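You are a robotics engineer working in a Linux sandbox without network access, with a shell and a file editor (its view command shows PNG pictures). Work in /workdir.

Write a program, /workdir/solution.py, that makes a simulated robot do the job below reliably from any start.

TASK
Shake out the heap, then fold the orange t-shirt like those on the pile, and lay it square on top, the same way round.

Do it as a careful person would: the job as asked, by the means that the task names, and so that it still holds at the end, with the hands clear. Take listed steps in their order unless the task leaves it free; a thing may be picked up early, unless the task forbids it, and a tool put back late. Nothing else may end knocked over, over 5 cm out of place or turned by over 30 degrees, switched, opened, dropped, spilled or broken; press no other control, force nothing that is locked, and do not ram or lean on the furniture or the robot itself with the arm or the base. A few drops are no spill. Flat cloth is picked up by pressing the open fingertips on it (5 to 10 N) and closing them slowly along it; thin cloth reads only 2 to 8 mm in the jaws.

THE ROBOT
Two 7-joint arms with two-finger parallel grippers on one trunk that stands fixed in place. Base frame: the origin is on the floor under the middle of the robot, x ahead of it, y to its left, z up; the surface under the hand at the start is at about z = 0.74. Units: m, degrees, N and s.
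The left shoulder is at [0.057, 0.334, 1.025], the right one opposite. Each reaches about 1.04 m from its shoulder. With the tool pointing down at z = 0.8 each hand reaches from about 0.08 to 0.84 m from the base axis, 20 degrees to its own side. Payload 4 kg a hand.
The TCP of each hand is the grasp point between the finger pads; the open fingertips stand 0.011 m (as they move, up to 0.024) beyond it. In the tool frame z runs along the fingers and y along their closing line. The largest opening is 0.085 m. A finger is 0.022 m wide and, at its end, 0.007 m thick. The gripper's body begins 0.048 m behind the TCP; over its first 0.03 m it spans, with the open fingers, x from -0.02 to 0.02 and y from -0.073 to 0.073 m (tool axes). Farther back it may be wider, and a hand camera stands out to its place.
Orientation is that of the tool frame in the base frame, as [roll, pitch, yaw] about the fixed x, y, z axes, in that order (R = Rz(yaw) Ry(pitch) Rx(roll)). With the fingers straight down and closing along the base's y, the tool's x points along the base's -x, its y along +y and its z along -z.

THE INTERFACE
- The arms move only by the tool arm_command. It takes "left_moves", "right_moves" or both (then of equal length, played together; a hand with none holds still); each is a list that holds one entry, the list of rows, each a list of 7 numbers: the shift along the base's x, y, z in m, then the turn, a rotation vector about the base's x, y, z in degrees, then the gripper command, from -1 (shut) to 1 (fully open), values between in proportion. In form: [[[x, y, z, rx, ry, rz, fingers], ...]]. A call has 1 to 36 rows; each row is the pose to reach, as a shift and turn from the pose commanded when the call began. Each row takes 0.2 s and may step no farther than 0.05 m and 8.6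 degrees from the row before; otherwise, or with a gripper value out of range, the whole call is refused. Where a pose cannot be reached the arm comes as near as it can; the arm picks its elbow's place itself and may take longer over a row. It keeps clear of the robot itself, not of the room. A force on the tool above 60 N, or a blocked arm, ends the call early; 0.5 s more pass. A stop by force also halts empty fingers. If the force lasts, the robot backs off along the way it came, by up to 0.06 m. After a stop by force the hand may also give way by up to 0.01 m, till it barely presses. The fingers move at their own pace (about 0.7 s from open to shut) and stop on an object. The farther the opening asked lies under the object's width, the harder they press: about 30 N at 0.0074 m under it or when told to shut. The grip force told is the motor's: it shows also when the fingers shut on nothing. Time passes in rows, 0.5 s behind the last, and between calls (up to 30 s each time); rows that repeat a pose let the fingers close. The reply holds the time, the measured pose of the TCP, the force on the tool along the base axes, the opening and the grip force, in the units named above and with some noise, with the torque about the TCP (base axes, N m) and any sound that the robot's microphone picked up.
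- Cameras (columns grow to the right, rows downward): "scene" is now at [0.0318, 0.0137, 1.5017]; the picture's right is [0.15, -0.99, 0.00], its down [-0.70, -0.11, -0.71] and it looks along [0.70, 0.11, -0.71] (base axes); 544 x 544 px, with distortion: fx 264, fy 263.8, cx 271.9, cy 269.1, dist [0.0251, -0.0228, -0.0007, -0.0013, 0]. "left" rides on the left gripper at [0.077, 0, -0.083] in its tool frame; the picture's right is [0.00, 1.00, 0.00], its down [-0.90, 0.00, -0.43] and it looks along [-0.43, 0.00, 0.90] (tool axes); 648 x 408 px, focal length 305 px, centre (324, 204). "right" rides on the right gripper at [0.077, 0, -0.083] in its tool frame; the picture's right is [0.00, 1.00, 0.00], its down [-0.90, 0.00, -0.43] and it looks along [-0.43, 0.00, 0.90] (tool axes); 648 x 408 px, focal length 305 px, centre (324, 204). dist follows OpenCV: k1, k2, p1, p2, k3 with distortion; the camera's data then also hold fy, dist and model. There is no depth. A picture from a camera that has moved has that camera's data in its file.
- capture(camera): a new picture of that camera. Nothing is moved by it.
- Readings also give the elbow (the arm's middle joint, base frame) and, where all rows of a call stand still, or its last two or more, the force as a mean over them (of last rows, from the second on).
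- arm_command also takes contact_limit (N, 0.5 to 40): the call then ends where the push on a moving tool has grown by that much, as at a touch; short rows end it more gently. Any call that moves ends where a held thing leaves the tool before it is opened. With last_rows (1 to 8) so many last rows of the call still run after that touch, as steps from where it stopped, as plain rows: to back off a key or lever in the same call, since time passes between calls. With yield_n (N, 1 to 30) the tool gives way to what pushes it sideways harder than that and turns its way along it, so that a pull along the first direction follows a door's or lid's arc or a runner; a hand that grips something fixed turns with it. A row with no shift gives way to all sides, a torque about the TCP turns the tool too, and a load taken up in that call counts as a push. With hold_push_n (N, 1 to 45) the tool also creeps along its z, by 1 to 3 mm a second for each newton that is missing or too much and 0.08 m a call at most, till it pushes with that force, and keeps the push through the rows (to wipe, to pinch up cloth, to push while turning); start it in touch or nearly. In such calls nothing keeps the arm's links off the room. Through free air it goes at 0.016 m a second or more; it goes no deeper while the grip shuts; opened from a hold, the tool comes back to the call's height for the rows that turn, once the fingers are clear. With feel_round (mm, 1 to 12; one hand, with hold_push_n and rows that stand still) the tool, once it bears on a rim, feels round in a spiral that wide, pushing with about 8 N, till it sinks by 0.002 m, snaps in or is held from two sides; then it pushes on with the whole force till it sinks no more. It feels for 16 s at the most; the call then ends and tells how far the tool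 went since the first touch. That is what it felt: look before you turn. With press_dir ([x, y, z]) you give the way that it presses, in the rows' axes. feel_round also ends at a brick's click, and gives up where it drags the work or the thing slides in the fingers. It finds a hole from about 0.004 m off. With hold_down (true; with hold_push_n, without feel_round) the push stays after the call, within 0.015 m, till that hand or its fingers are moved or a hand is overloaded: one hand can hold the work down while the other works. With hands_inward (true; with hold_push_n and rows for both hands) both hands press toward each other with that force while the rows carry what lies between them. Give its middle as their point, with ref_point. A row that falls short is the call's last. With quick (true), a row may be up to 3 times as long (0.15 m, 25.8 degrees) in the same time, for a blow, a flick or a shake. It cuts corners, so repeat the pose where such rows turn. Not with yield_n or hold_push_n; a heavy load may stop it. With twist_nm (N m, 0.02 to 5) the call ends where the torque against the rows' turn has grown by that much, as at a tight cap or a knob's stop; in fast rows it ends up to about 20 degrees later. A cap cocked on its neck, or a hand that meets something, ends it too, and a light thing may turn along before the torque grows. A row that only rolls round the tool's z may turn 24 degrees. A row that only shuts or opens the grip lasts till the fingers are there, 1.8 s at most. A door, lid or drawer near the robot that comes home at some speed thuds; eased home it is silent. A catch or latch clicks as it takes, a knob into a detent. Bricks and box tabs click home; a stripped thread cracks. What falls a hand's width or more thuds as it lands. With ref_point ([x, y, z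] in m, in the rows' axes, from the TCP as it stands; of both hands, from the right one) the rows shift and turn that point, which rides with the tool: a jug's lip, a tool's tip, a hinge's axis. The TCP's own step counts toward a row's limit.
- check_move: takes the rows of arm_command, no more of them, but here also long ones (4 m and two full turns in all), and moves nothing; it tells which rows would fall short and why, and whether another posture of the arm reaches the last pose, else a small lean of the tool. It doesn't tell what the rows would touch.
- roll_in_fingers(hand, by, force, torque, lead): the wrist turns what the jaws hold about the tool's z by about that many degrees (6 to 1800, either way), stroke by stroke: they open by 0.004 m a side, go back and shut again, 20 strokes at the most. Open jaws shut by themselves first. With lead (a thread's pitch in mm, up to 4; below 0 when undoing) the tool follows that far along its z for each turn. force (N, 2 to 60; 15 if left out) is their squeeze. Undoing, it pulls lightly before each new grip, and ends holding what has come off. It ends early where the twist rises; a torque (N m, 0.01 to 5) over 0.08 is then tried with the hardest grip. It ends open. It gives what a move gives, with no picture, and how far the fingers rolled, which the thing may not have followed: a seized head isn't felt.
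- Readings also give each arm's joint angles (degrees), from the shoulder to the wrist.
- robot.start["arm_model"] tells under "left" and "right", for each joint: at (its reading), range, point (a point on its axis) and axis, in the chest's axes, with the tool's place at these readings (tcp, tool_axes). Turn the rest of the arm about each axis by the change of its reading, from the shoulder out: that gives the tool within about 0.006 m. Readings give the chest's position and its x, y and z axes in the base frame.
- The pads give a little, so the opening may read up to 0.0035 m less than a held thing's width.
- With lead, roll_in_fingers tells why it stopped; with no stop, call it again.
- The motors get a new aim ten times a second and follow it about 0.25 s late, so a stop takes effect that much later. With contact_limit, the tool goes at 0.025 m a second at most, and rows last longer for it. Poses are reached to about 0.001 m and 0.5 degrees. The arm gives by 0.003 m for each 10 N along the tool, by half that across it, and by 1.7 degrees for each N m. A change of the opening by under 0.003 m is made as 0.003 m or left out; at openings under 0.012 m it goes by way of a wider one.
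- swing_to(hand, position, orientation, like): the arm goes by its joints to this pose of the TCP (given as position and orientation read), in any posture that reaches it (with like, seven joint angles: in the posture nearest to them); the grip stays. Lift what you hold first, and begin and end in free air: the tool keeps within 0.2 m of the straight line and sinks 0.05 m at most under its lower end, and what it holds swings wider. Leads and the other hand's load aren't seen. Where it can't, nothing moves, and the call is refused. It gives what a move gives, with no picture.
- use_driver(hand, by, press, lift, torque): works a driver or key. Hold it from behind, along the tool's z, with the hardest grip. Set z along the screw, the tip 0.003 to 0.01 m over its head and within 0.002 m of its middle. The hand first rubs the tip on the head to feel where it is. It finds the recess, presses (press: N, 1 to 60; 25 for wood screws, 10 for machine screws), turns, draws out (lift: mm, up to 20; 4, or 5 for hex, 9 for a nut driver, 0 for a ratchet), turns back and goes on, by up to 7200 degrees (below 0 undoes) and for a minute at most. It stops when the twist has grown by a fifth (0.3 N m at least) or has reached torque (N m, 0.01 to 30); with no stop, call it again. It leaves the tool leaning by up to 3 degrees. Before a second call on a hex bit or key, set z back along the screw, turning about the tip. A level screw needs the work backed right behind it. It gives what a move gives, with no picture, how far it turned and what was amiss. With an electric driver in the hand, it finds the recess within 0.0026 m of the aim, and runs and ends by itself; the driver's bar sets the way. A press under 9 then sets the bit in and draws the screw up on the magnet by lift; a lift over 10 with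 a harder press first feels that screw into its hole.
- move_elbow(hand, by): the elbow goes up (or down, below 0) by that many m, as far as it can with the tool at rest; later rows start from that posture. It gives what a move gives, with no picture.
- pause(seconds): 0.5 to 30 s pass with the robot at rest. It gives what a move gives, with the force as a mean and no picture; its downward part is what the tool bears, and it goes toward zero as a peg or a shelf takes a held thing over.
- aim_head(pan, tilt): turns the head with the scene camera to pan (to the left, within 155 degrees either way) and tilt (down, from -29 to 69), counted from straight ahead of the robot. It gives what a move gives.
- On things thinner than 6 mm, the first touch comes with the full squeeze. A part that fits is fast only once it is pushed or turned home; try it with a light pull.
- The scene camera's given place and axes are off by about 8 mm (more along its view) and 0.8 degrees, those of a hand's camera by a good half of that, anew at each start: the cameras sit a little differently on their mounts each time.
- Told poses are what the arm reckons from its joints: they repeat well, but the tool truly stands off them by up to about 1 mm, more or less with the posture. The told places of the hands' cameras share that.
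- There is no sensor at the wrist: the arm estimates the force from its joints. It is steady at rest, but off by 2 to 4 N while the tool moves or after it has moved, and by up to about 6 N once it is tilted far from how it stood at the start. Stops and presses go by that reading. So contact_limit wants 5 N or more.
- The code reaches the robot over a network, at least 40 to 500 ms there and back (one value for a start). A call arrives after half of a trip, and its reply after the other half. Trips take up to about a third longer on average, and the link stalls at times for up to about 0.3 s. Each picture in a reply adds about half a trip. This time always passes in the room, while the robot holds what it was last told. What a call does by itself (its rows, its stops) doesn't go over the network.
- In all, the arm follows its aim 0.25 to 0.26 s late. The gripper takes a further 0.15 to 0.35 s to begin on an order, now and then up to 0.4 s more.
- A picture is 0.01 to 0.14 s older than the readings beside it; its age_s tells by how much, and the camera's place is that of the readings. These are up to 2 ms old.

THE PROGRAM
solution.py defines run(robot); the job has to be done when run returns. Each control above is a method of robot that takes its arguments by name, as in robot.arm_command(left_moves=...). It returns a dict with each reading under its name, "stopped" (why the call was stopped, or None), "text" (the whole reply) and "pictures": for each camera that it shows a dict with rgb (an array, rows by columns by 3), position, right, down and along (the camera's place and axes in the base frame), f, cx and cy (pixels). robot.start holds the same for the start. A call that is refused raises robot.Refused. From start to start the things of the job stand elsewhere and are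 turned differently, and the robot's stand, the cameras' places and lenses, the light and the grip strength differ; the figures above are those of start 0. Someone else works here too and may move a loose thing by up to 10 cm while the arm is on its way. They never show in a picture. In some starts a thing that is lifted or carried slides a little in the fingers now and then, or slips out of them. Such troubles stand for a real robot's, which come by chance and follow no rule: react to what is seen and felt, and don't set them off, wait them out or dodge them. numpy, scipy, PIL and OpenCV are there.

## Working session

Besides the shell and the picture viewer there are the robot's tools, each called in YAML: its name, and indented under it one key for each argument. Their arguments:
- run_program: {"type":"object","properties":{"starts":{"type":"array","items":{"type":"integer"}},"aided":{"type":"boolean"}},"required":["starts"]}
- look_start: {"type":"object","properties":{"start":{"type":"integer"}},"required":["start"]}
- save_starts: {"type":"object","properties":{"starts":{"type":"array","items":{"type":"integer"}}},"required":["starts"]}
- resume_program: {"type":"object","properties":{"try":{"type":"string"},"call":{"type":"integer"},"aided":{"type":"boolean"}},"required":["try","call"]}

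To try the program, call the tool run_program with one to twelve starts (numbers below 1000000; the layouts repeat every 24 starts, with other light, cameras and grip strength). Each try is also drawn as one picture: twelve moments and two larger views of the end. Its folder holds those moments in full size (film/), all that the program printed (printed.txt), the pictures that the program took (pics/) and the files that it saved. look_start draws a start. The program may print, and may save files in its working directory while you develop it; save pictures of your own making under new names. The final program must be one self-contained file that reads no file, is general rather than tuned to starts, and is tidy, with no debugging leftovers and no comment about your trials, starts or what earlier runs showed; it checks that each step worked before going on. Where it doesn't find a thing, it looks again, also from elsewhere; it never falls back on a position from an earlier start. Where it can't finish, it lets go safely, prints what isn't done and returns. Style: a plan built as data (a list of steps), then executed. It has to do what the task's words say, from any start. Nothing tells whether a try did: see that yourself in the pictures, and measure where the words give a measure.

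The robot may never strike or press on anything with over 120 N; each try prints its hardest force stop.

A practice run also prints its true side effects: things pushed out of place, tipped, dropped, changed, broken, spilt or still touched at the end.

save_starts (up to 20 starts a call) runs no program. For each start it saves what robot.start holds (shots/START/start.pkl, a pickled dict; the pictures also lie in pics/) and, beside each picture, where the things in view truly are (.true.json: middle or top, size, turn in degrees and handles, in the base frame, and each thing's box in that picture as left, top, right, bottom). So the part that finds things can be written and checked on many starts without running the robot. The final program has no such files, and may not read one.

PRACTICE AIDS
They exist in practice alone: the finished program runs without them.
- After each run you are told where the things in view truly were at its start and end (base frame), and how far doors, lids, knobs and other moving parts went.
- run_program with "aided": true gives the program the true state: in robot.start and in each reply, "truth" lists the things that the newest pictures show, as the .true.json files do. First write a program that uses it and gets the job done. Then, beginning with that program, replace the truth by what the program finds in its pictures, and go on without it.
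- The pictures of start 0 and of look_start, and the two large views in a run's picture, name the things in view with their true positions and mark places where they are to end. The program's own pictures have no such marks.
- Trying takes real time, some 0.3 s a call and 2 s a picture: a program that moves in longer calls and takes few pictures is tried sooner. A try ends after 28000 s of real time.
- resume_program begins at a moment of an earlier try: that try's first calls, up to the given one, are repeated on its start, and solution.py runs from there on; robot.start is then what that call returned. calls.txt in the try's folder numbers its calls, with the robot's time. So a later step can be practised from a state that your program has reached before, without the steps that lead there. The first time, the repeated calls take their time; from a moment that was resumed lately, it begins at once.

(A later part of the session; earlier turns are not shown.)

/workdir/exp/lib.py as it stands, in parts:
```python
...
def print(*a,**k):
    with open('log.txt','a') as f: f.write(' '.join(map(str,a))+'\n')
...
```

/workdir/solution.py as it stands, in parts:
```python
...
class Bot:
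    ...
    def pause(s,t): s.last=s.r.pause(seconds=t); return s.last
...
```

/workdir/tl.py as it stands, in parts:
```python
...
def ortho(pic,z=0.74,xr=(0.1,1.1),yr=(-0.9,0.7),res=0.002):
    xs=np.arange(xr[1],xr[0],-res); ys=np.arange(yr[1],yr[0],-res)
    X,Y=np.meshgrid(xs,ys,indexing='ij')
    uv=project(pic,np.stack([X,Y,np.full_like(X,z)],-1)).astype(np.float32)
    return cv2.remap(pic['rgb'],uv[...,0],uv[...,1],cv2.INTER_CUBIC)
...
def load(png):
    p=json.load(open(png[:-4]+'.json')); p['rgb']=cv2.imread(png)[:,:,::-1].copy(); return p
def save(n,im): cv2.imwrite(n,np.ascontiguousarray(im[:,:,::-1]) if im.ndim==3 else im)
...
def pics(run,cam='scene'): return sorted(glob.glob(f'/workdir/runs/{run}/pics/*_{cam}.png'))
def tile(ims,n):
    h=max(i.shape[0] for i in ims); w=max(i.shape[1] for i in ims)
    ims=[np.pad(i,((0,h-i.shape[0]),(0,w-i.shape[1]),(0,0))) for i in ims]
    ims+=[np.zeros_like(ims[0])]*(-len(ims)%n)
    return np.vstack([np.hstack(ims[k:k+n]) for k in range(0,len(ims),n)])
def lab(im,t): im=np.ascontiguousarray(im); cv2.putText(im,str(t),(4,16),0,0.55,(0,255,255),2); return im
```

View /workdir/view/a.png

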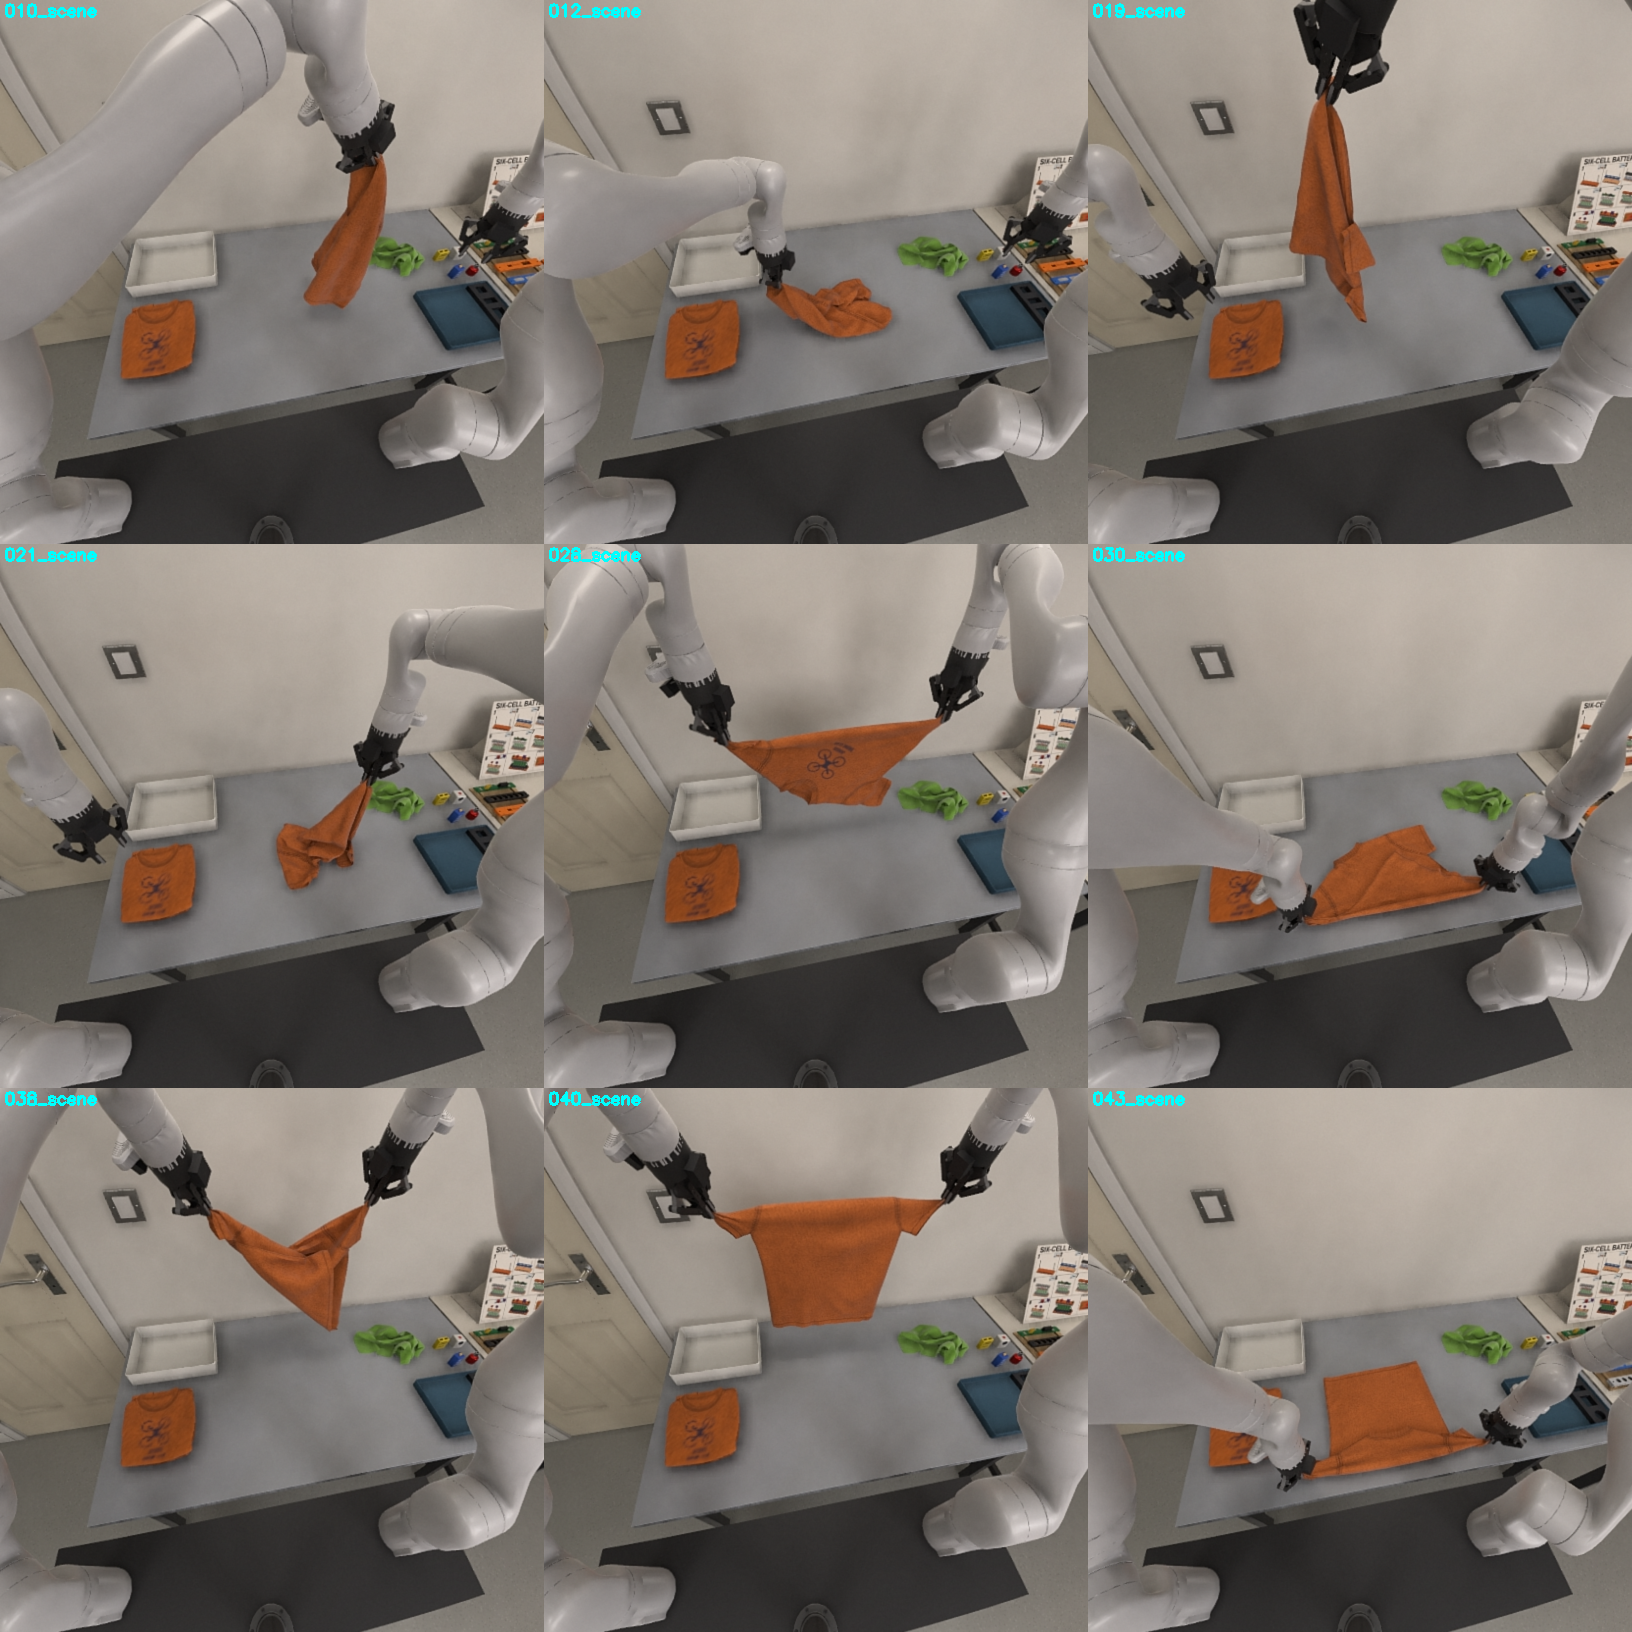

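View /workdir/view/b.png

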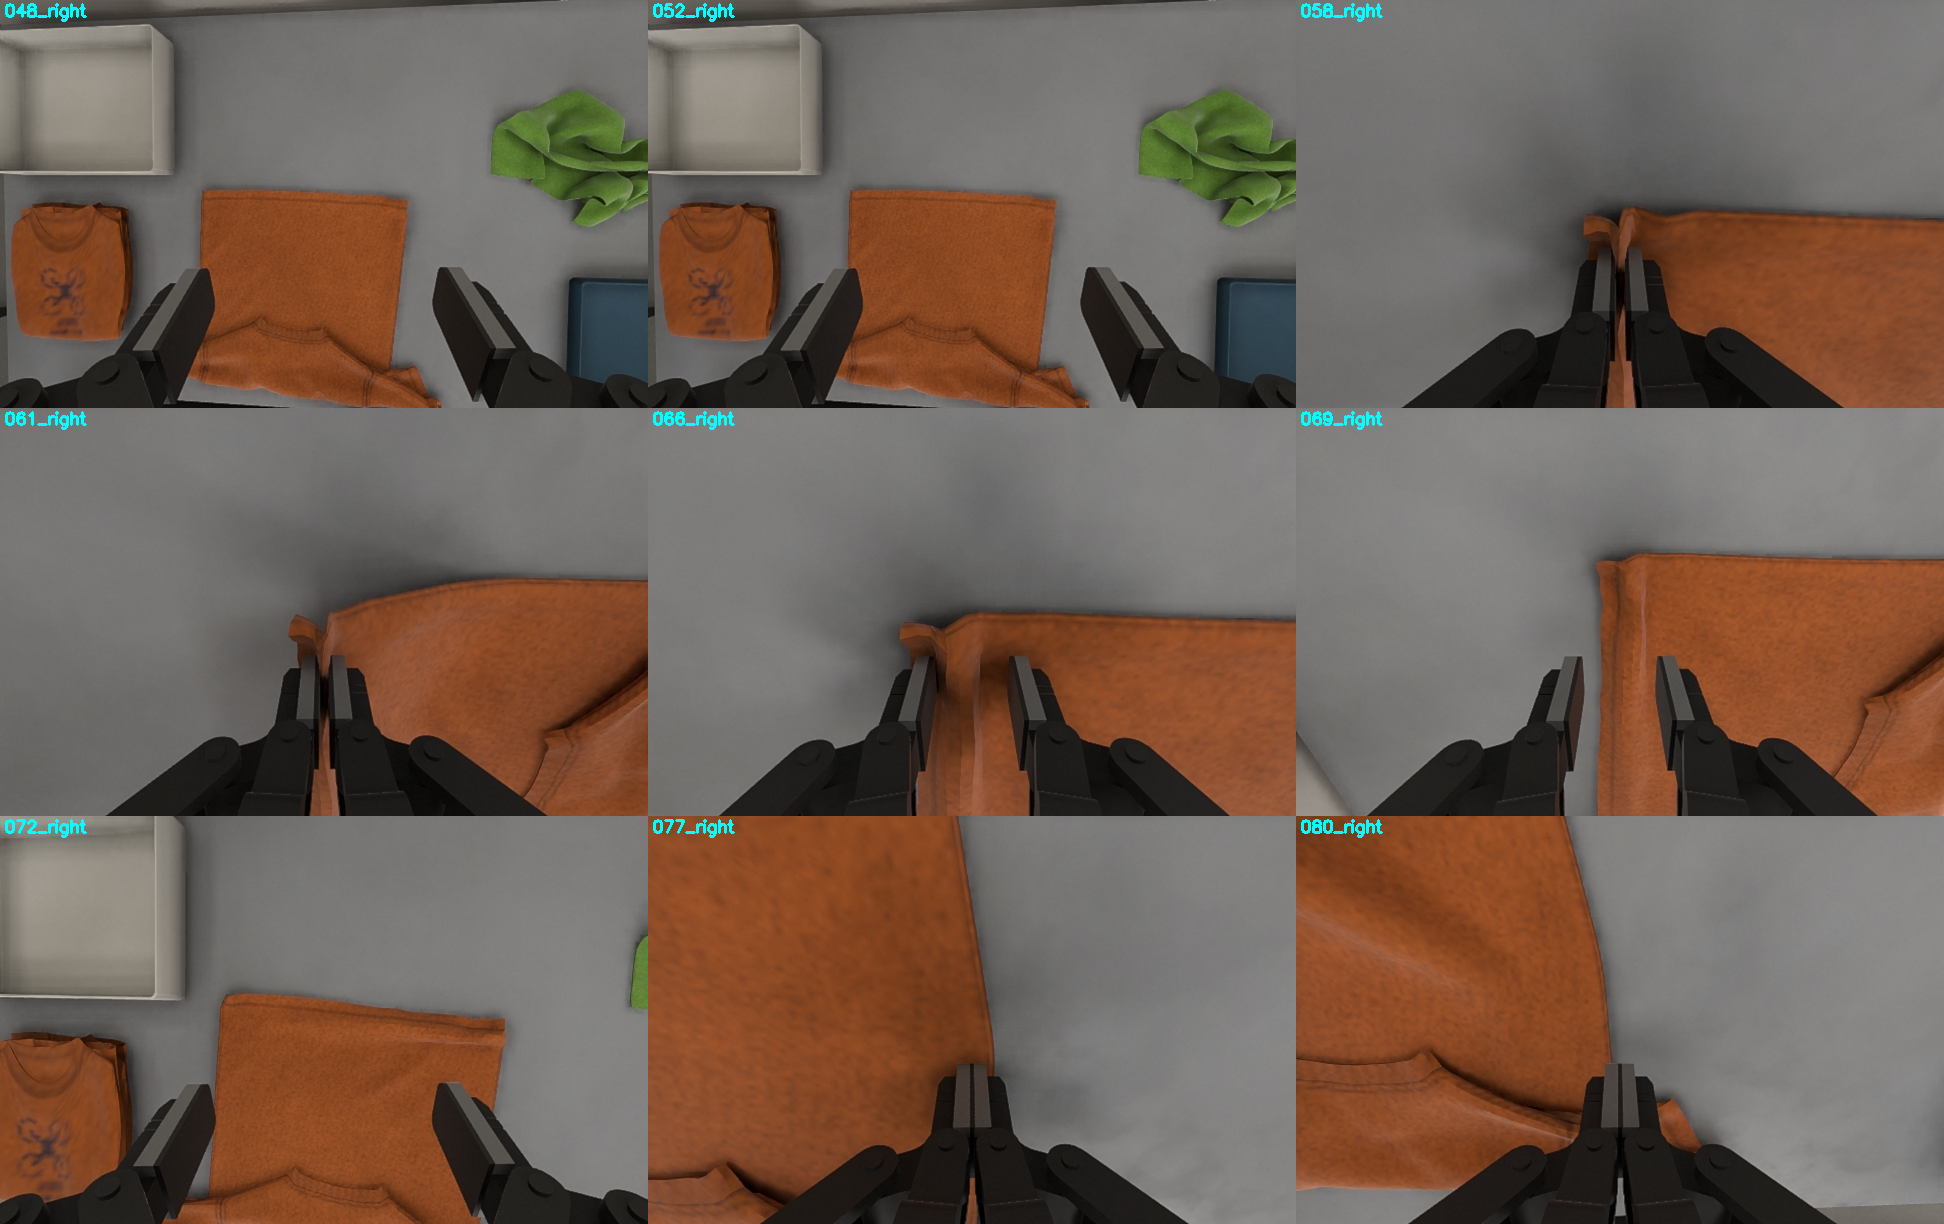

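```bash
cd /workdir; python -c "
from tl import *
import pickle
ims=[]
for i in range(24):
    S=pickle.load(open(f'shots/{i}/start.pkl','rb')); T=json.load(open(f'shots/{i}/pics/000_scene.true.json'))['things']
    p=[t for t in T if t['name'].startswith('folded')][0]; h=[t for t in T if t['name']=='orange t-shirt'][0]
    print(i,p['centre'],p['yaw'],h['centre'],S['head pan, tilt'])
    o=ortho(S['pictures']['scene'],0.74,(0.1,1.1),(-0.8,0.7),0.005)
    ims.append(lab(o,i))
save('view/a.png',tile(ims,6))
print(cv2.__version__, hasattr(cv2,'SIFT_create'))
"
```

```text
0 [0.508, 0.322, 0.771] -79.0 [0.6, 0.022, 0.772] [8.9, 44.8]
1 [0.436, 0.19, 0.771] -84.0 [0.547, -0.139, 0.772] [-14.3, 53.8]
2 [0.465, 0.232, 0.771] -101.0 [0.573, -0.111, 0.772] [-16.7, 52.0]
3 [0.428, 0.317, 0.771] -84.0 [0.444, -0.013, 0.772] [16.0, 51.5]
4 [0.433, 0.251, 0.771] -87.0 [0.485, -0.121, 0.772] [-6.8, 55.4]
5 [0.413, 0.347, 0.771] -90.0 [0.417, 0.017, 0.772] [21.3, 64.5]
6 [0.515, 0.321, 0.771] -93.0 [0.548, 0.036, 0.772] [-3.0, 53.2]
7 [0.48, 0.192, 0.771] -93.0 [0.628, -0.154, 0.772] [-24.4, 61.8]
8 [0.523, 0.379, 0.771] -76.0 [0.513, 0.078, 0.772] [23.6, 48.6]
9 [0.449, 0.339, 0.771] -99.0 [0.459, 0.018, 0.772] [-9.0, 60.6]
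10 [0.57, 0.283, 0.771] -80.0 [0.655, -0.059, 0.772] [-9.2, 45.6]
11 [0.53, 0.339, 0.771] -96.0 [0.595, -0.015, 0.772] [-3.9, 62.5]
12 [0.457, 0.299, 0.771] -92.0 [0.454, -0.047, 0.772] [-10.3, 58.6]
13 [0.514, 0.192, 0.771] -96.0 [0.571, -0.15, 0.772] [-19.0, 47.3]
14 [0.48, 0.217, 0.771] -89.0 [0.596, -0.09, 0.772] [-0.6, 61.3]
15 [0.432, 0.255, 0.771] -78.0 [0.513, -0.071, 0.772] [-9.9, 49.0]
16 [0.48, 0.157, 0.771] -86.0 [0.546, -0.152, 0.772] [-15.3, 45.5]
17 [0.528, 0.221, 0.771] -97.0 [0.678, -0.117, 0.772] [-5.6, 50.0]
18 [0.461, 0.267, 0.771] -94.0 [0.51, 0.0, 0.772] [-2.7, 46.5]
19 [0.539, 0.206, 0.771] -86.0 [0.627, -0.167, 0.772] [-15.0, 47.0]
20 [0.493, 0.257, 0.771] -87.0 [0.619, -0.069, 0.772] [-5.7, 61.2]
21 [0.566, 0.328, 0.771] -84.0 [0.614, -0.018, 0.772] [-5.5, 43.1]
22 [0.546, 0.26, 0.771] -93.0 [0.613, -0.07, 0.772] [-21.0, 55.5]
23 [0.396, 0.22, 0.771] -97.0 [0.463, -0.119, 0.772] [-10.0, 64.2]
4.12.0 True
```

View /workdir/view/a.png

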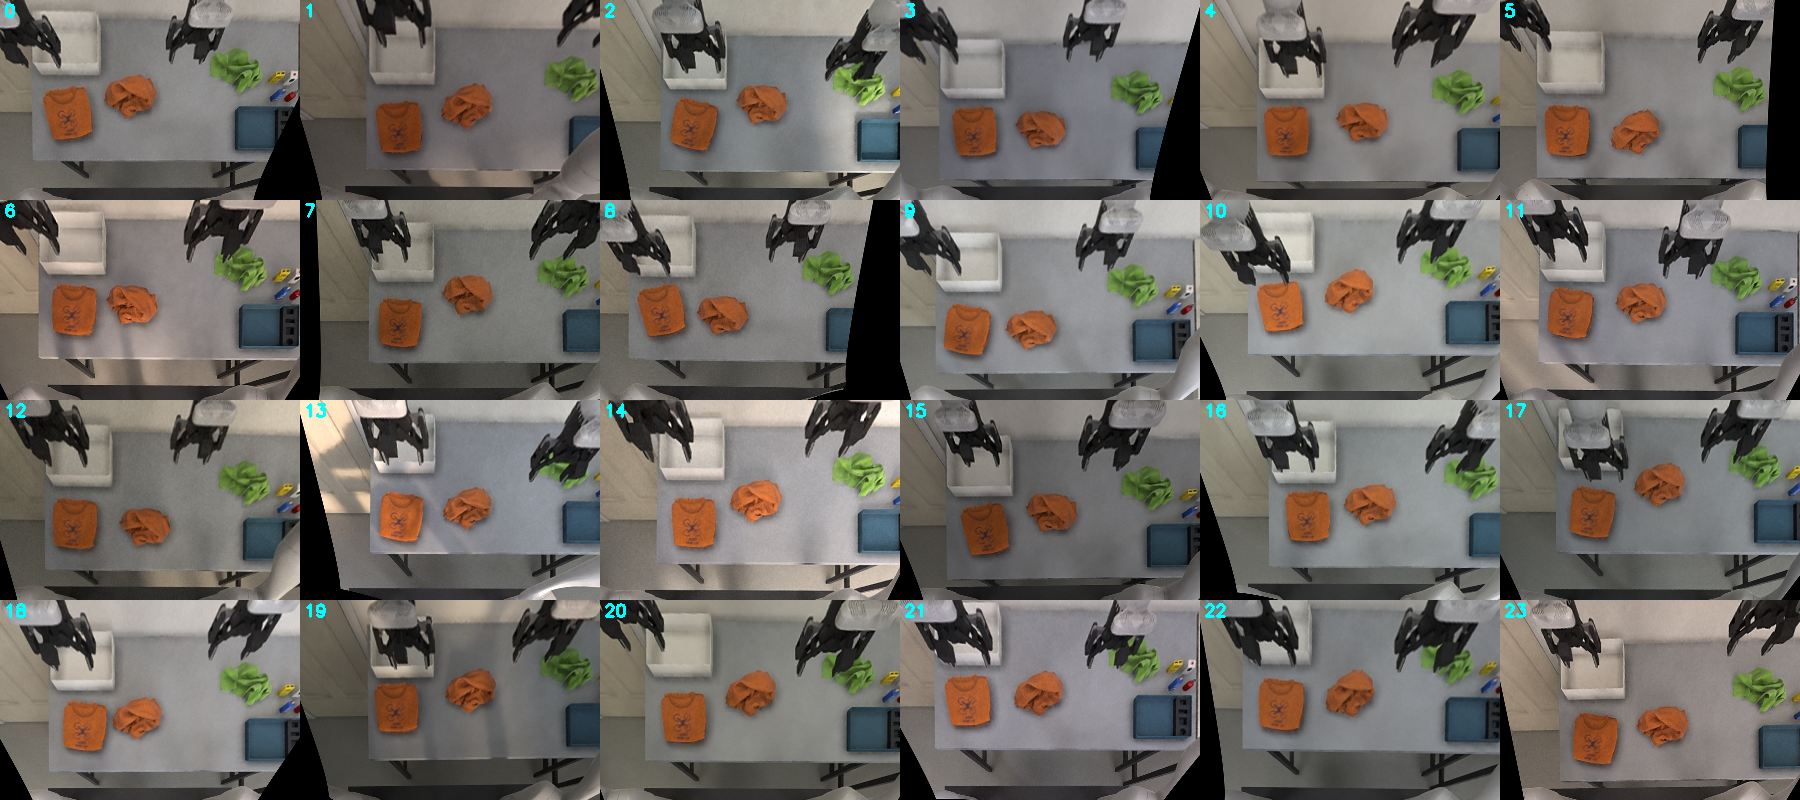

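```bash
mkdir -p /workdir/src && cd /workdir/src && cat > a_motion.py <<'EOF'
"""Shake out the heap, fold the orange t-shirt and lay it on the pile."""
import cv2
import numpy as np
from scipy.optimize import least_squares, minimize
from scipy.spatial.transform import Rotation

TABLE = 0.74
HANDS = ("left", "right")
SIDE = {"left": 1, "right": -1}
OTHER = {"left": "right", "right": "left"}
SHOULDER = {h: np.array([0.057, 0.334 * SIDE[h], 1.025]) for h in HANDS}
WRIST_BACK, WRIST_REACH = 0.31, 0.705
CAMERA_MOUNT = np.array([0.077, 0.0, -0.083])
CLEAR_VIEW = np.array([-0.23, 0.0, 0.973])
WIDE, SHUT = 0.085, 0.0
EASY_JOINTS = [-14, 10, 6, 104, -1, 66, 21]


class Setback(Exception):
    """A step did not give what the next one needs."""


# ---------------------------------------------------------------- geometry

def unit(v):
    return np.asarray(v, float) / max(np.linalg.norm(v), 1e-9)


def heading(v):
    return float(np.degrees(np.arctan2(v[1], v[0])))


def direction(degrees):
    return np.array([np.cos(np.radians(degrees)), np.sin(np.radians(degrees))])


def across(v):
    """The plane vector v, turned a quarter to the left."""
    return np.array([-v[1], v[0]])


def above(xy, height):
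    return np.array([xy[0], xy[1], TABLE + height])


def nearest_turn(angle, wanted, period=180.0):
    return wanted + (angle - wanted + period / 2) % period - period / 2


def tool(yaw, lean=0.0, toward=0.0):
    """Fingers down with the hand camera on the side `yaw`; the tips then lean out `toward`."""
    tilt = Rotation.from_rotvec(-np.radians(lean) * np.append(across(direction(toward)), 0))
    return (tilt * Rotation.from_euler("z", yaw, degrees=True)).as_matrix() @ np.diag([1.0, -1.0, -1.0])


def in_reach(hand, point, axes):
    return np.linalg.norm(point - WRIST_BACK * axes[:, 2] - SHOULDER[hand]) < WRIST_REACH


def reaching(hand, point, yaw, toward=None, least=0, most=90):
    """The most upright tool axes with which the hand gets to the point."""
    if toward is None:
        toward = heading(point - SHOULDER[hand])
    for lean in range(least, most + 1, 2):
        axes = tool(yaw, lean, toward)
        if in_reach(hand, point, axes):
            break
    return axes


def pose(hand, point, yaw, opening=None):
    return point, reaching(hand, point, yaw), opening


def view_pose(target, distance, yaw, lean):
    """The open hand placed so that its camera sees the target clear of the fingers."""
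    axes = tool(yaw, lean, yaw)
    return target - axes @ (distance * CLEAR_VIEW + CAMERA_MOUNT), axes, WIDE


def fingertip(opening):
    """How far the fingertips stand beyond the TCP."""
    return 0.011 + 0.0135 * (1 - (opening / WIDE) ** 2)


# ------------------------------------------------------------------ motion

class Arms:
    """Moves the hands through absolute poses: (position, axes, opening), None to keep."""

    def __init__(self, robot):
        self.robot = robot
        self.state = robot.start
        self.aim = {}
        self.opening = {h: self.gap(h) if self.gap(h) > 0.012 else SHUT for h in HANDS}
        self.resync()

    def position(self, hand):
        return np.array(self.state[hand + "_position"])

    def axes(self, hand):
        return Rotation.from_euler("xyz", self.state[hand + "_orientation"], degrees=True).as_matrix()

    def force(self, hand):
        return np.array(self.state[hand + "_force"])

    def gap(self, hand):
        return self.state[hand + "_finger_gap"]

    def holds(self, hand):
        return self.opening[hand] == SHUT and self.gap(hand) > 0.0006

    def resync(self, hands=HANDS):
        for hand in hands:
            self.aim[hand] = (self.position(hand), self.axes(hand))

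    def wait(self, seconds):
        self.state = self.robot.pause(seconds=seconds)

    def unwind(self, hand):
        """Swing an empty hand to a posture with room in all joints."""
        self.state = self.robot.swing_to(hand=hand, position=[0.4, 0.45 * SIDE[hand], 1.02],
                                         orientation=[180, 0, 0], like=EASY_JOINTS)
        self.resync([hand])

    def move(self, *keys, step=0.045, hold=0, **options):
        """Pass through the keys, each {hand: pose} and maybe its own "step". Tells why it stopped."""
        hands = [h for h in HANDS if any(h in key for key in keys)]
        tracks = {h: [(*self.aim[h], self.opening[h])] for h in hands}
        for key in keys:
            legs, rows = {}, 1
            for hand in hands:
                start = tracks[hand][-1]
                given = (*key.get(hand, ()), None, None, None)
                end = [old if new is None else new for old, new in zip(start, given)]
                turn = Rotation.from_matrix(end[1] @ start[1].T).as_rotvec()
                need = max(np.linalg.norm(end[0] - start[0]) / key.get("step", step),
                           np.degrees(np.linalg.norm(turn)) / 8.0)
                rows = max(rows, int(np.ceil(need - 1e-6)))
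                legs[hand] = start, end, turn
            for hand, (start, end, turn) in legs.items():
                for part in np.arange(1, rows + 1) / rows:
                    tracks[hand].append((start[0] + part * (end[0] - start[0]),
                                         Rotation.from_rotvec(part * turn).as_matrix() @ start[1], end[2]))
        tracks = {h: track[1:] + track[-1:] * hold for h, track in tracks.items()}
        for first in range(0, len(tracks[hands[0]]), 36):
            stopped = self._play({h: track[first:first + 36] for h, track in tracks.items()}, options)
            if stopped:
                return stopped
        return None

    def _play(self, tracks, options):
        moves = {}
        for hand, track in tracks.items():
            origin, axes = self.aim[hand]
            moves[hand + "_moves"] = [[
                [*(p - origin).tolist(), *Rotation.from_matrix(r @ axes.T).as_rotvec(degrees=True).tolist(),
                 float(np.clip(2 * opening / WIDE - 1, -1, 1))] for p, r, opening in track]]
        self.state = self.robot.arm_command(**moves, **options)
        for hand, track in tracks.items():
            self.aim[hand], self.opening[hand] = track[-1][:2], track[-1][2]
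            lag = np.linalg.norm(self.position(hand) - self.aim[hand][0])
            if self.state["stopped"] or lag > 0.004 + 0.001 * np.linalg.norm(self.force(hand)):
                self.resync([hand])
        return self.state["stopped"]

EOF
cat > b_vision.py <<'EOF'

# ------------------------------------------------------------------ vision

def project(picture, points):
    offset = np.asarray(points, float) - picture["position"]
    depth = np.maximum(offset @ picture["along"], 1e-3)
    x, y = offset @ picture["right"] / depth, offset @ picture["down"] / depth
    if picture.get("dist") is not None:
        k1, k2, p1, p2, k3 = picture["dist"]
        r2 = np.minimum(x * x + y * y, 2.5)
        radial = 1 + r2 * (k1 + r2 * (k2 + r2 * k3))
        x, y = (x * radial + 2 * p1 * x * y + p2 * (r2 + 2 * x * x),
                y * radial + p1 * (r2 + 2 * y * y) + 2 * p2 * x * y)
    return np.stack([picture["cx"] + picture["f"] * x,
                     picture["cy"] + picture.get("fy", picture["f"]) * y], axis=-1)


def camera_axes(picture):
    return np.array([picture["right"], picture["down"], picture["along"]], float).T


def remounted(picture, mount):
    """The picture with its camera shifted and turned by `mount`, given in the camera's axes."""
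    axes = camera_axes(picture)
    right, down, along = (axes @ Rotation.from_rotvec(mount[3:]).as_matrix()).T
    return dict(picture, position=picture["position"] + axes @ mount[:3], right=right, down=down, along=along)


def clear_of_fingers(shape):
    """The part of a hand camera's picture that the open fingers leave free."""
    free = np.full(shape[:2], 255, np.uint8)
    finger = np.array([[0, 360], [75, 330], [165, 232], [242, 232], [242, 320], [200, 408], [0, 408]])
    for outline in (finger, finger * [-1, 1] + [shape[1], 0]):
        cv2.fillPoly(free, [outline], 0)
    return free


def features(picture):
    grey = cv2.cvtColor(picture["rgb"], cv2.COLOR_RGB2GRAY)
    grey = cv2.GaussianBlur(cv2.convertScaleAbs(grey, alpha=128 / max(grey.mean(), 1)), (0, 0), 0.8)
    points, codes = cv2.SIFT_create(1500, contrastThreshold=0.012).detectAndCompute(
        grey, clear_of_fingers(grey.shape))
    pixels = np.array([p.pt for p in points]).reshape(-1, 2) - 0.25
    rays = np.column_stack([(pixels - [picture["cx"], picture["cy"]]) / picture["f"], np.ones(len(pixels))])
    return rays, codes


def fit_mount(pictures):
    """How a hand camera sits on its mount: the sight lines to matched features have to meet."""
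    found = [features(p) for p in pictures]
    pairs = []
    for i in range(len(pictures)):
        for j in range(i):
            if min(len(found[i][0]), len(found[j][0])) >= 2:
                matches = cv2.BFMatcher().knnMatch(found[i][1], found[j][1], k=2)
                kept = [m for m, second in matches if m.distance < 0.8 * second.distance]
                pairs.append((i, j, found[i][0][[m.queryIdx for m in kept]],
                              found[j][0][[m.trainIdx for m in kept]]))

    def misses(mount):
        cameras = [remounted(p, mount) for p in pictures]
        out = [np.zeros(0)]
        for i, j, rays_i, rays_j in pairs:
            a, b = rays_i @ camera_axes(cameras[i]).T, rays_j @ camera_axes(cameras[j]).T
            base = unit(cameras[j]["position"] - cameras[i]["position"])
            na, nb = np.cross(base, a), np.cross(base, b)
            out.append(np.sum(na * b, axis=1) / np.sqrt(np.sum(na * na + nb * nb, axis=1)) * pictures[i]["f"])
        return np.concatenate(out)

    spread = np.array([0.005] * 3 + [0.008] * 3)
    mount = np.zeros(6)
    for limit in (14.0, 3.0, 1.2):
        good = np.abs(misses(mount)) < limit
        mount = least_squares(lambda m: np.concatenate([misses(m)[good], 0.4 * m / spread]), mount,
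                              x_scale=spread, loss="soft_l1", f_scale=0.5).x
    return mount, int(good.sum())

EOF
cat > dev.py <<'EOF'

import time as _time, pickle as _pickle
_T0=_time.time()
def log(*a):
    with open('log.txt','a') as f: f.write(' '.join(str(np.round(x,4).tolist()) if isinstance(x,np.ndarray) else str(x) for x in a)+'\n')
def note(arms,tag):
    r=arms.state
    log(f"[{_time.time()-_T0:5.0f}s clk {r['clock']:.1f}] {tag}", *[f"{h[0]}:{np.round(arms.position(h),3).tolist()} F{r[h+'_force']} g{r[h+'_finger_gap']:.4f}" for h in HANDS], (r['stopped'] or '')[:90])
EOF
cat > t1.py <<'EOF'
def run(robot):
    a=Arms(robot); T=robot.start['truth']
    pile=np.array([t for t in T if t['name'].startswith('folded')][0]['centre']); log(pile)
    for h in HANDS: a.unwind(h)
    note(a,'home')
    for h in HANDS:
        s=SIDE[h]; target=above(pile[:2]+[0.03,-0.2+0.06*s],0.02); pics=[]
        for yaw,lean,d in [(80*s,30,0.42),(0,0,0.36),(0,42,0.5),(-80*s,35,0.42)]:
            a.move({h:view_pose(target,d,yaw,lean)},hold=1); note(a,'view')
            r=robot.capture(camera=h); pics.append(r['pictures'][h])
        log(h,*fit_mount(pics))
        a.move({h:pose(h,np.array([0.4,0.5*s,1.05]),0)})
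        _pickle.dump(pics,open(h+'.pkl','wb'))
    log(r['truth'])
EOF
cat a_motion.py b_vision.py dev.py t1.py > ../solution.py; python -c "import ast;ast.parse(open('/workdir/solution.py').read())"; cat ../runs/007_start4/pics/052_right.json
```

```text
{"position": [0.5695, -0.2316, 1.2559], "right": [0.0099, -0.9956, -0.0928], "down": [-0.9995, -0.0128, 0.0311], "along": [-0.0322, 0.0924, -0.9952], "f": 304.7, "cx": 324.0, "cy": 204.0, "age_s": 0.04}
```

run_program:
  starts: [1,8,13,19]
  aided: true

```text
start 1: the program ran to its end; ended at 56 s after 20 calls; force stops 0; side effects: none; picture: runs/008_start1/film.png
truly, at the start (base frame, m): orange t-shirt middle [0.547, -0.139, 0.772], its own corners (two of the hem, then the upper outer ends) [[0.596, -0.178, 0.742], [0.544, -0.122, 0.741], [0.545, -0.027, 0.747], [0.609, -0.096, 0.753]], the middle of its top edge [0.545, -0.018, 0.744], 19% lying open; folded orange t-shirt middle [0.436, 0.19, 0.771], turned -84.0 degrees; folded orange t-shirt middle [0.448, 0.199, 0.75], turned -86.0 degrees
truly, at the end (base frame, m): orange t-shirt middle [0.547, -0.139, 0.772], its own corners (two of the hem, then the upper outer ends) [[0.596, -0.178, 0.742], [0.544, -0.122, 0.741], [0.545, -0.027, 0.747], [0.609, -0.096, 0.753]], the middle of its top edge [0.545, -0.018, 0.744], 19% lying open; folded orange t-shirt middle [0.436, 0.19, 0.771], turned -84.0 degrees; blue case middle [0.395, -0.765, 0.755], turned -90.0 degrees; green towel middle [0.676, -0.648, 0.758], its own corners [[0.581, -0.633, 0.741], [0.6, -0.711, 0.741], [0.771, -0.631, 0.741], [0.657, -0.507, 0.744]], 31% lying open; folded orange t-shirt middle [0.448, 0.199, 0.75], turned -86.0 degrees

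start 8: the program ran to its end; ended at 48 s after 20 calls; force stops 0; side effects: none; picture: runs/008_start8/film.png
truly, at the start (base frame, m): orange t-shirt middle [0.513, 0.078, 0.772], its own corners (two of the hem, then the upper outer ends) [[0.539, 0.022, 0.742], [0.518, 0.094, 0.741], [0.561, 0.179, 0.747], [0.588, 0.088, 0.753]], the middle of its top edge [0.565, 0.188, 0.744], 19% lying open; folded orange t-shirt middle [0.523, 0.379, 0.771], turned -76.0 degrees; folded orange t-shirt middle [0.534, 0.392, 0.75], turned -78.0 degrees
truly, at the end (base frame, m): orange t-shirt middle [0.513, 0.078, 0.772], its own corners (two of the hem, then the upper outer ends) [[0.539, 0.022, 0.742], [0.518, 0.094, 0.741], [0.561, 0.179, 0.747], [0.588, 0.088, 0.753]], the middle of its top edge [0.565, 0.188, 0.744], 19% lying open; blue case middle [0.445, -0.565, 0.755], turned -90.0 degrees; folded orange t-shirt middle [0.523, 0.379, 0.771], turned -76.0 degrees; folded orange t-shirt middle [0.534, 0.392, 0.75], turned -78.0 degrees; spare battery middle [0.6, -0.621, 0.769], turned -78.0 degrees; smoke stopper middle [0.685, -0.617, 0.763], turned -86.0 degrees; green towel middle [0.726, -0.448, 0.758], its own corners [[0.632, -0.433, 0.741], [0.651, -0.511, 0.741], [0.822, -0.43, 0.741], [0.708, -0.307, 0.744]], 31% lying open; action camera middle [0.685, -0.687, 0.761], turned -94.0 degrees

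start 13: the program ran to its end; ended at 46 s after 20 calls; force stops 0; side effects: none; picture: runs/008_start13/film.png
truly, at the start (base frame, m): orange t-shirt middle [0.571, -0.15, 0.772], its own corners (two of the hem, then the upper outer ends) [[0.617, -0.191, 0.742], [0.569, -0.132, 0.741], [0.575, -0.037, 0.747], [0.635, -0.11, 0.753]], the middle of its top edge [0.576, -0.028, 0.744], 19% lying open; folded orange t-shirt middle [0.514, 0.192, 0.771], turned -96.0 degrees; folded orange t-shirt middle [0.523, 0.19, 0.75], turned -99.0 degrees
truly, at the end (base frame, m): orange t-shirt middle [0.571, -0.15, 0.772], its own corners (two of the hem, then the upper outer ends) [[0.617, -0.191, 0.742], [0.569, -0.132, 0.741], [0.575, -0.037, 0.747], [0.635, -0.11, 0.753]], the middle of its top edge [0.576, -0.028, 0.744], 19% lying open; folded orange t-shirt middle [0.514, 0.192, 0.771], turned -96.0 degrees; blue case middle [0.495, -0.765, 0.755], turned -90.0 degrees; folded orange t-shirt middle [0.523, 0.19, 0.75], turned -99.0 degrees

start 19: the program ran to its end; ended at 50 s after 20 calls; force stops 0; side effects: none; picture: runs/008_start19/film.png
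truly, at the start (base frame, m): orange t-shirt middle [0.627, -0.167, 0.772], its own corners (two of the hem, then the upper outer ends) [[0.669, -0.212, 0.742], [0.626, -0.15, 0.741], [0.64, -0.056, 0.747], [0.694, -0.133, 0.753]], the middle of its top edge [0.641, -0.046, 0.744], 19% lying open; folded orange t-shirt middle [0.539, 0.206, 0.771], turned -86.0 degrees; folded orange t-shirt middle [0.55, 0.212, 0.75], turned -89.0 degrees
truly, at the end (base frame, m): orange t-shirt middle [0.627, -0.167, 0.772], its own corners (two of the hem, then the upper outer ends) [[0.669, -0.212, 0.742], [0.626, -0.15, 0.741], [0.64, -0.056, 0.747], [0.694, -0.133, 0.753]], the middle of its top edge [0.641, -0.046, 0.744], 19% lying open; blue case middle [0.445, -0.765, 0.755], turned -90.0 degrees; folded orange t-shirt middle [0.539, 0.206, 0.771], turned -86.0 degrees; folded orange t-shirt middle [0.55, 0.212, 0.75], turned -89.0 degrees
```

```bash
cd /workdir; for s in 1 8 13 19; do grep -v '^\[{' runs/008_start$s/log.txt | cut -c1-200; done; python -c "
from tl import *
ims=[]
for s in (1,8):
  for h in ('left','right'):
    ims+=[cv2.resize(load(p)['rgb'],None,fx=.7,fy=.7) for p in pics(f'008_start{s}',h)[1:]]
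save('view/a.png',tile(ims,4))"
```

```text
[0.436, 0.19, 0.771]
[   12s clk 16.9] home l:[0.4, 0.45, 1.02] F[-0.5, 0.0, -0.3] g0.0853 r:[0.4, -0.45, 1.02] F[0.7, 0.7, -0.2] g0.0853 
[   16s clk 21.2] view l:[0.439, -0.074, 1.05] F[-1.1, 0.2, 0.5] g0.0853 r:[0.4, -0.45, 1.02] F[1.4, 0.3, -1.2] g0.0853 
[   19s clk 25.0] view l:[0.472, 0.051, 1.027] F[-0.8, 0.1, 0.7] g0.0853 r:[0.4, -0.45, 1.02] F[1.4, 0.5, -0.9] g0.0853 
[   23s clk 28.2] view l:[0.224, 0.051, 1.086] F[1.0, 1.8, 0.4] g0.0853 r:[0.4, -0.45, 1.02] F[0.6, 0.9, -2.8] g0.0853 
[   26s clk 32.1] view l:[0.436, 0.219, 1.038] F[-1.0, 2.0, -0.3] g0.0853 r:[0.4, -0.45, 1.02] F[1.2, 1.0, -1.5] g0.0853 
left [-0.0007, 0.006, 0.0151, 0.0021, -0.0018, 0.0084] 308
[   33s clk 40.4] view l:[0.4, 0.501, 1.05] F[-1.2, -0.7, 0.3] g0.0853 r:[0.439, 0.072, 1.052] F[1.2, 0.5, -1.6] g0.0853 
[   37s clk 44.2] view l:[0.4, 0.501, 1.05] F[-0.7, 0.8, 0.0] g0.0853 r:[0.472, -0.07, 1.028] F[-0.4, -0.8, -1.0] g0.0853 
[   40s clk 47.5] view l:[0.4, 0.501, 1.05] F[-0.9, 0.7, 0.5] g0.0853 r:[0.224, -0.07, 1.086] F[1.5, 1.2, -1.8] g0.0853 
[   45s clk 51.6] view l:[0.4, 0.501, 1.05] F[-0.6, 1.3, -0.9] g0.0853 r:[0.436, -0.238, 1.038] F[-2.3, 0.0, -2.6] g0.0853 
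right [0.0047, 0.0038, 0.012, -0.0047, -0.0034, -0.0012] 148
[0.523, 0.379, 0.771]
[   10s clk 13.9] home l:[0.4, 0.45, 1.02] F[-0.9, 0.5, 1.4] g0.0852 r:[0.4, -0.45, 1.02] F[-1.0, -0.9, 0.0] g0.0852 
[   14s clk 17.4] view l:[0.527, 0.095, 1.052] F[-0.7, -1.5, -1.1] g0.0852 r:[0.4, -0.45, 1.02] F[-0.5, -2.3, 1.5] g0.0852 
[   17s clk 20.5] view l:[0.559, 0.239, 1.027] F[0.2, -1.4, 0.9] g0.0852 r:[0.4, -0.45, 1.02] F[-0.5, -2.0, 2.0] g0.0852 
[   20s clk 22.9] view l:[0.311, 0.239, 1.085] F[-1.6, -0.9, -0.7] g0.0852 r:[0.4, -0.45, 1.02] F[0.6, -2.3, -0.3] g0.0852 
[   23s clk 26.3] view l:[0.524, 0.408, 1.038] F[-0.5, 0.7, 2.5] g0.0852 r:[0.4, -0.45, 1.02] F[0.0, -3.4, 1.1] g0.0852 
left [-0.0005, -0.0005, 0.001, 0.0009, -0.0048, 0.0057] 311
[   30s clk 33.2] view l:[0.4, 0.5, 1.05] F[-0.3, -1.3, 2.7] g0.0852 r:[0.496, 0.09, 1.044] F[-1.0, -2.4, -0.3] g0.0852 
[   34s clk 35.8] view l:[0.4, 0.5, 1.05] F[0.4, -1.8, 1.9] g0.0852 r:[0.555, 0.117, 1.028] F[-2.7, -0.6, 0.6] g0.0852 
[   37s clk 39.1] view l:[0.4, 0.5, 1.05] F[0.5, -1.4, 1.4] g0.0852 r:[0.308, 0.116, 1.086] F[-0.8, -1.1, 0.6] g0.0852 
[   42s clk 43.7] view l:[0.4, 0.5, 1.05] F[1.3, -1.3, 2.0] g0.0852 r:[0.52, -0.052, 1.038] F[-2.4, 0.0, 1.1] g0.0852 
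right [0.0036, 0.0004, -0.0072, -0.0035, 0.0027, -0.0029] 98
[0.514, 0.192, 0.771]
[   11s clk 13.7] home l:[0.4, 0.45, 1.02] F[1.7, -0.6, 0.7] g0.0851 r:[0.4, -0.45, 1.02] F[0.6, 1.9, -0.2] g0.0851 
[   15s clk 17.5] view l:[0.509, -0.05, 1.051] F[1.5, 2.1, 0.8] g0.0851 r:[0.4, -0.45, 1.02] F[0.8, 1.2, -1.0] g0.0851 
[   17s clk 20.5] view l:[0.55, 0.052, 1.028] F[-0.4, -0.7, 0.1] g0.0851 r:[0.4, -0.45, 1.02] F[0.1, 1.8, -0.2] g0.0851 
[   20s clk 23.2] view l:[0.302, 0.052, 1.086] F[1.6, 1.6, 1.4] g0.0851 r:[0.4, -0.45, 1.02] F[-0.3, 1.5, -0.2] g0.0851 
[   23s clk 26.5] view l:[0.514, 0.22, 1.038] F[0.3, -0.6, 1.0] g0.0851 r:[0.4, -0.45, 1.02] F[-0.2, 0.5, -0.9] g0.0851 
left [-0.0027, 0.007, 0.0014, 0.0059, 0.0046, 0.0047] 355
[   30s clk 33.6] view l:[0.4, 0.5, 1.051] F[-0.3, -0.4, -0.5] g0.0851 r:[0.51, 0.04, 1.049] F[0.1, 1.0, 2.3] g0.0851 
[   34s clk 36.6] view l:[0.4, 0.5, 1.051] F[0.6, -0.5, 0.9] g0.0851 r:[0.55, -0.068, 1.027] F[0.0, 1.4, 0.0] g0.0851 
[   37s clk 39.3] view l:[0.4, 0.5, 1.051] F[0.2, -0.9, 0.7] g0.0851 r:[0.302, -0.068, 1.085] F[0.7, 0.1, 0.0] g0.0851 
[   41s clk 42.7] view l:[0.4, 0.5, 1.051] F[-0.7, -0.8, -0.1] g0.0851 r:[0.515, -0.236, 1.038] F[-2.0, 1.1, -1.0] g0.0851 
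right [0.0069, 0.0016, 0.0046, -0.008, -0.0032, -0.0018] 268
[0.539, 0.206, 0.771]
[   11s clk 13.9] home l:[0.4, 0.45, 1.02] F[0.3, -0.4, -1.1] g0.0852 r:[0.4, -0.45, 1.02] F[-0.6, 0.2, -0.3] g0.0852 
[   14s clk 17.8] view l:[0.531, -0.031, 1.048] F[-0.2, 2.7, -1.5] g0.0852 r:[0.4, -0.45, 1.02] F[-1.6, -0.2, 0.2] g0.0852 
[   18s clk 21.2] view l:[0.575, 0.066, 1.028] F[-0.5, -0.5, -1.7] g0.0852 r:[0.4, -0.45, 1.02] F[-0.9, 0.7, -0.4] g0.0852 
[   21s clk 24.4] view l:[0.327, 0.066, 1.086] F[-2.2, -1.4, -4.5] g0.0852 r:[0.4, -0.45, 1.02] F[-0.8, 0.9, 0.6] g0.0852 
[   25s clk 28.3] view l:[0.539, 0.234, 1.037] F[-1.1, -0.6, 0.6] g0.0852 r:[0.4, -0.45, 1.02] F[-0.6, 1.1, 0.9] g0.0852 
left [0.001, -0.0035, -0.007, -0.0042, -0.0001, 0.0079] 348
[   32s clk 36.0] view l:[0.4, 0.5, 1.05] F[1.6, -0.5, -1.8] g0.0852 r:[0.528, 0.037, 1.048] F[-2.7, 0.2, 0.8] g0.0852 
[   35s clk 39.4] view l:[0.4, 0.5, 1.05] F[1.4, -0.7, -2.0] g0.0852 r:[0.575, -0.054, 1.028] F[-1.3, 0.8, -0.6] g0.0852 
[   38s clk 42.5] view l:[0.4, 0.501, 1.05] F[1.1, -0.4, -1.1] g0.0852 r:[0.328, -0.055, 1.085] F[-0.8, -0.8, -1.4] g0.0852 
[   43s clk 46.4] view l:[0.4, 0.5, 1.05] F[1.2, 1.0, -1.4] g0.0852 r:[0.54, -0.222, 1.038] F[-0.5, -0.3, -2.4] g0.0852 
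right [0.0012, 0.004, 0.0099, -0.0021, -0.0038, -0.0017] 170
```

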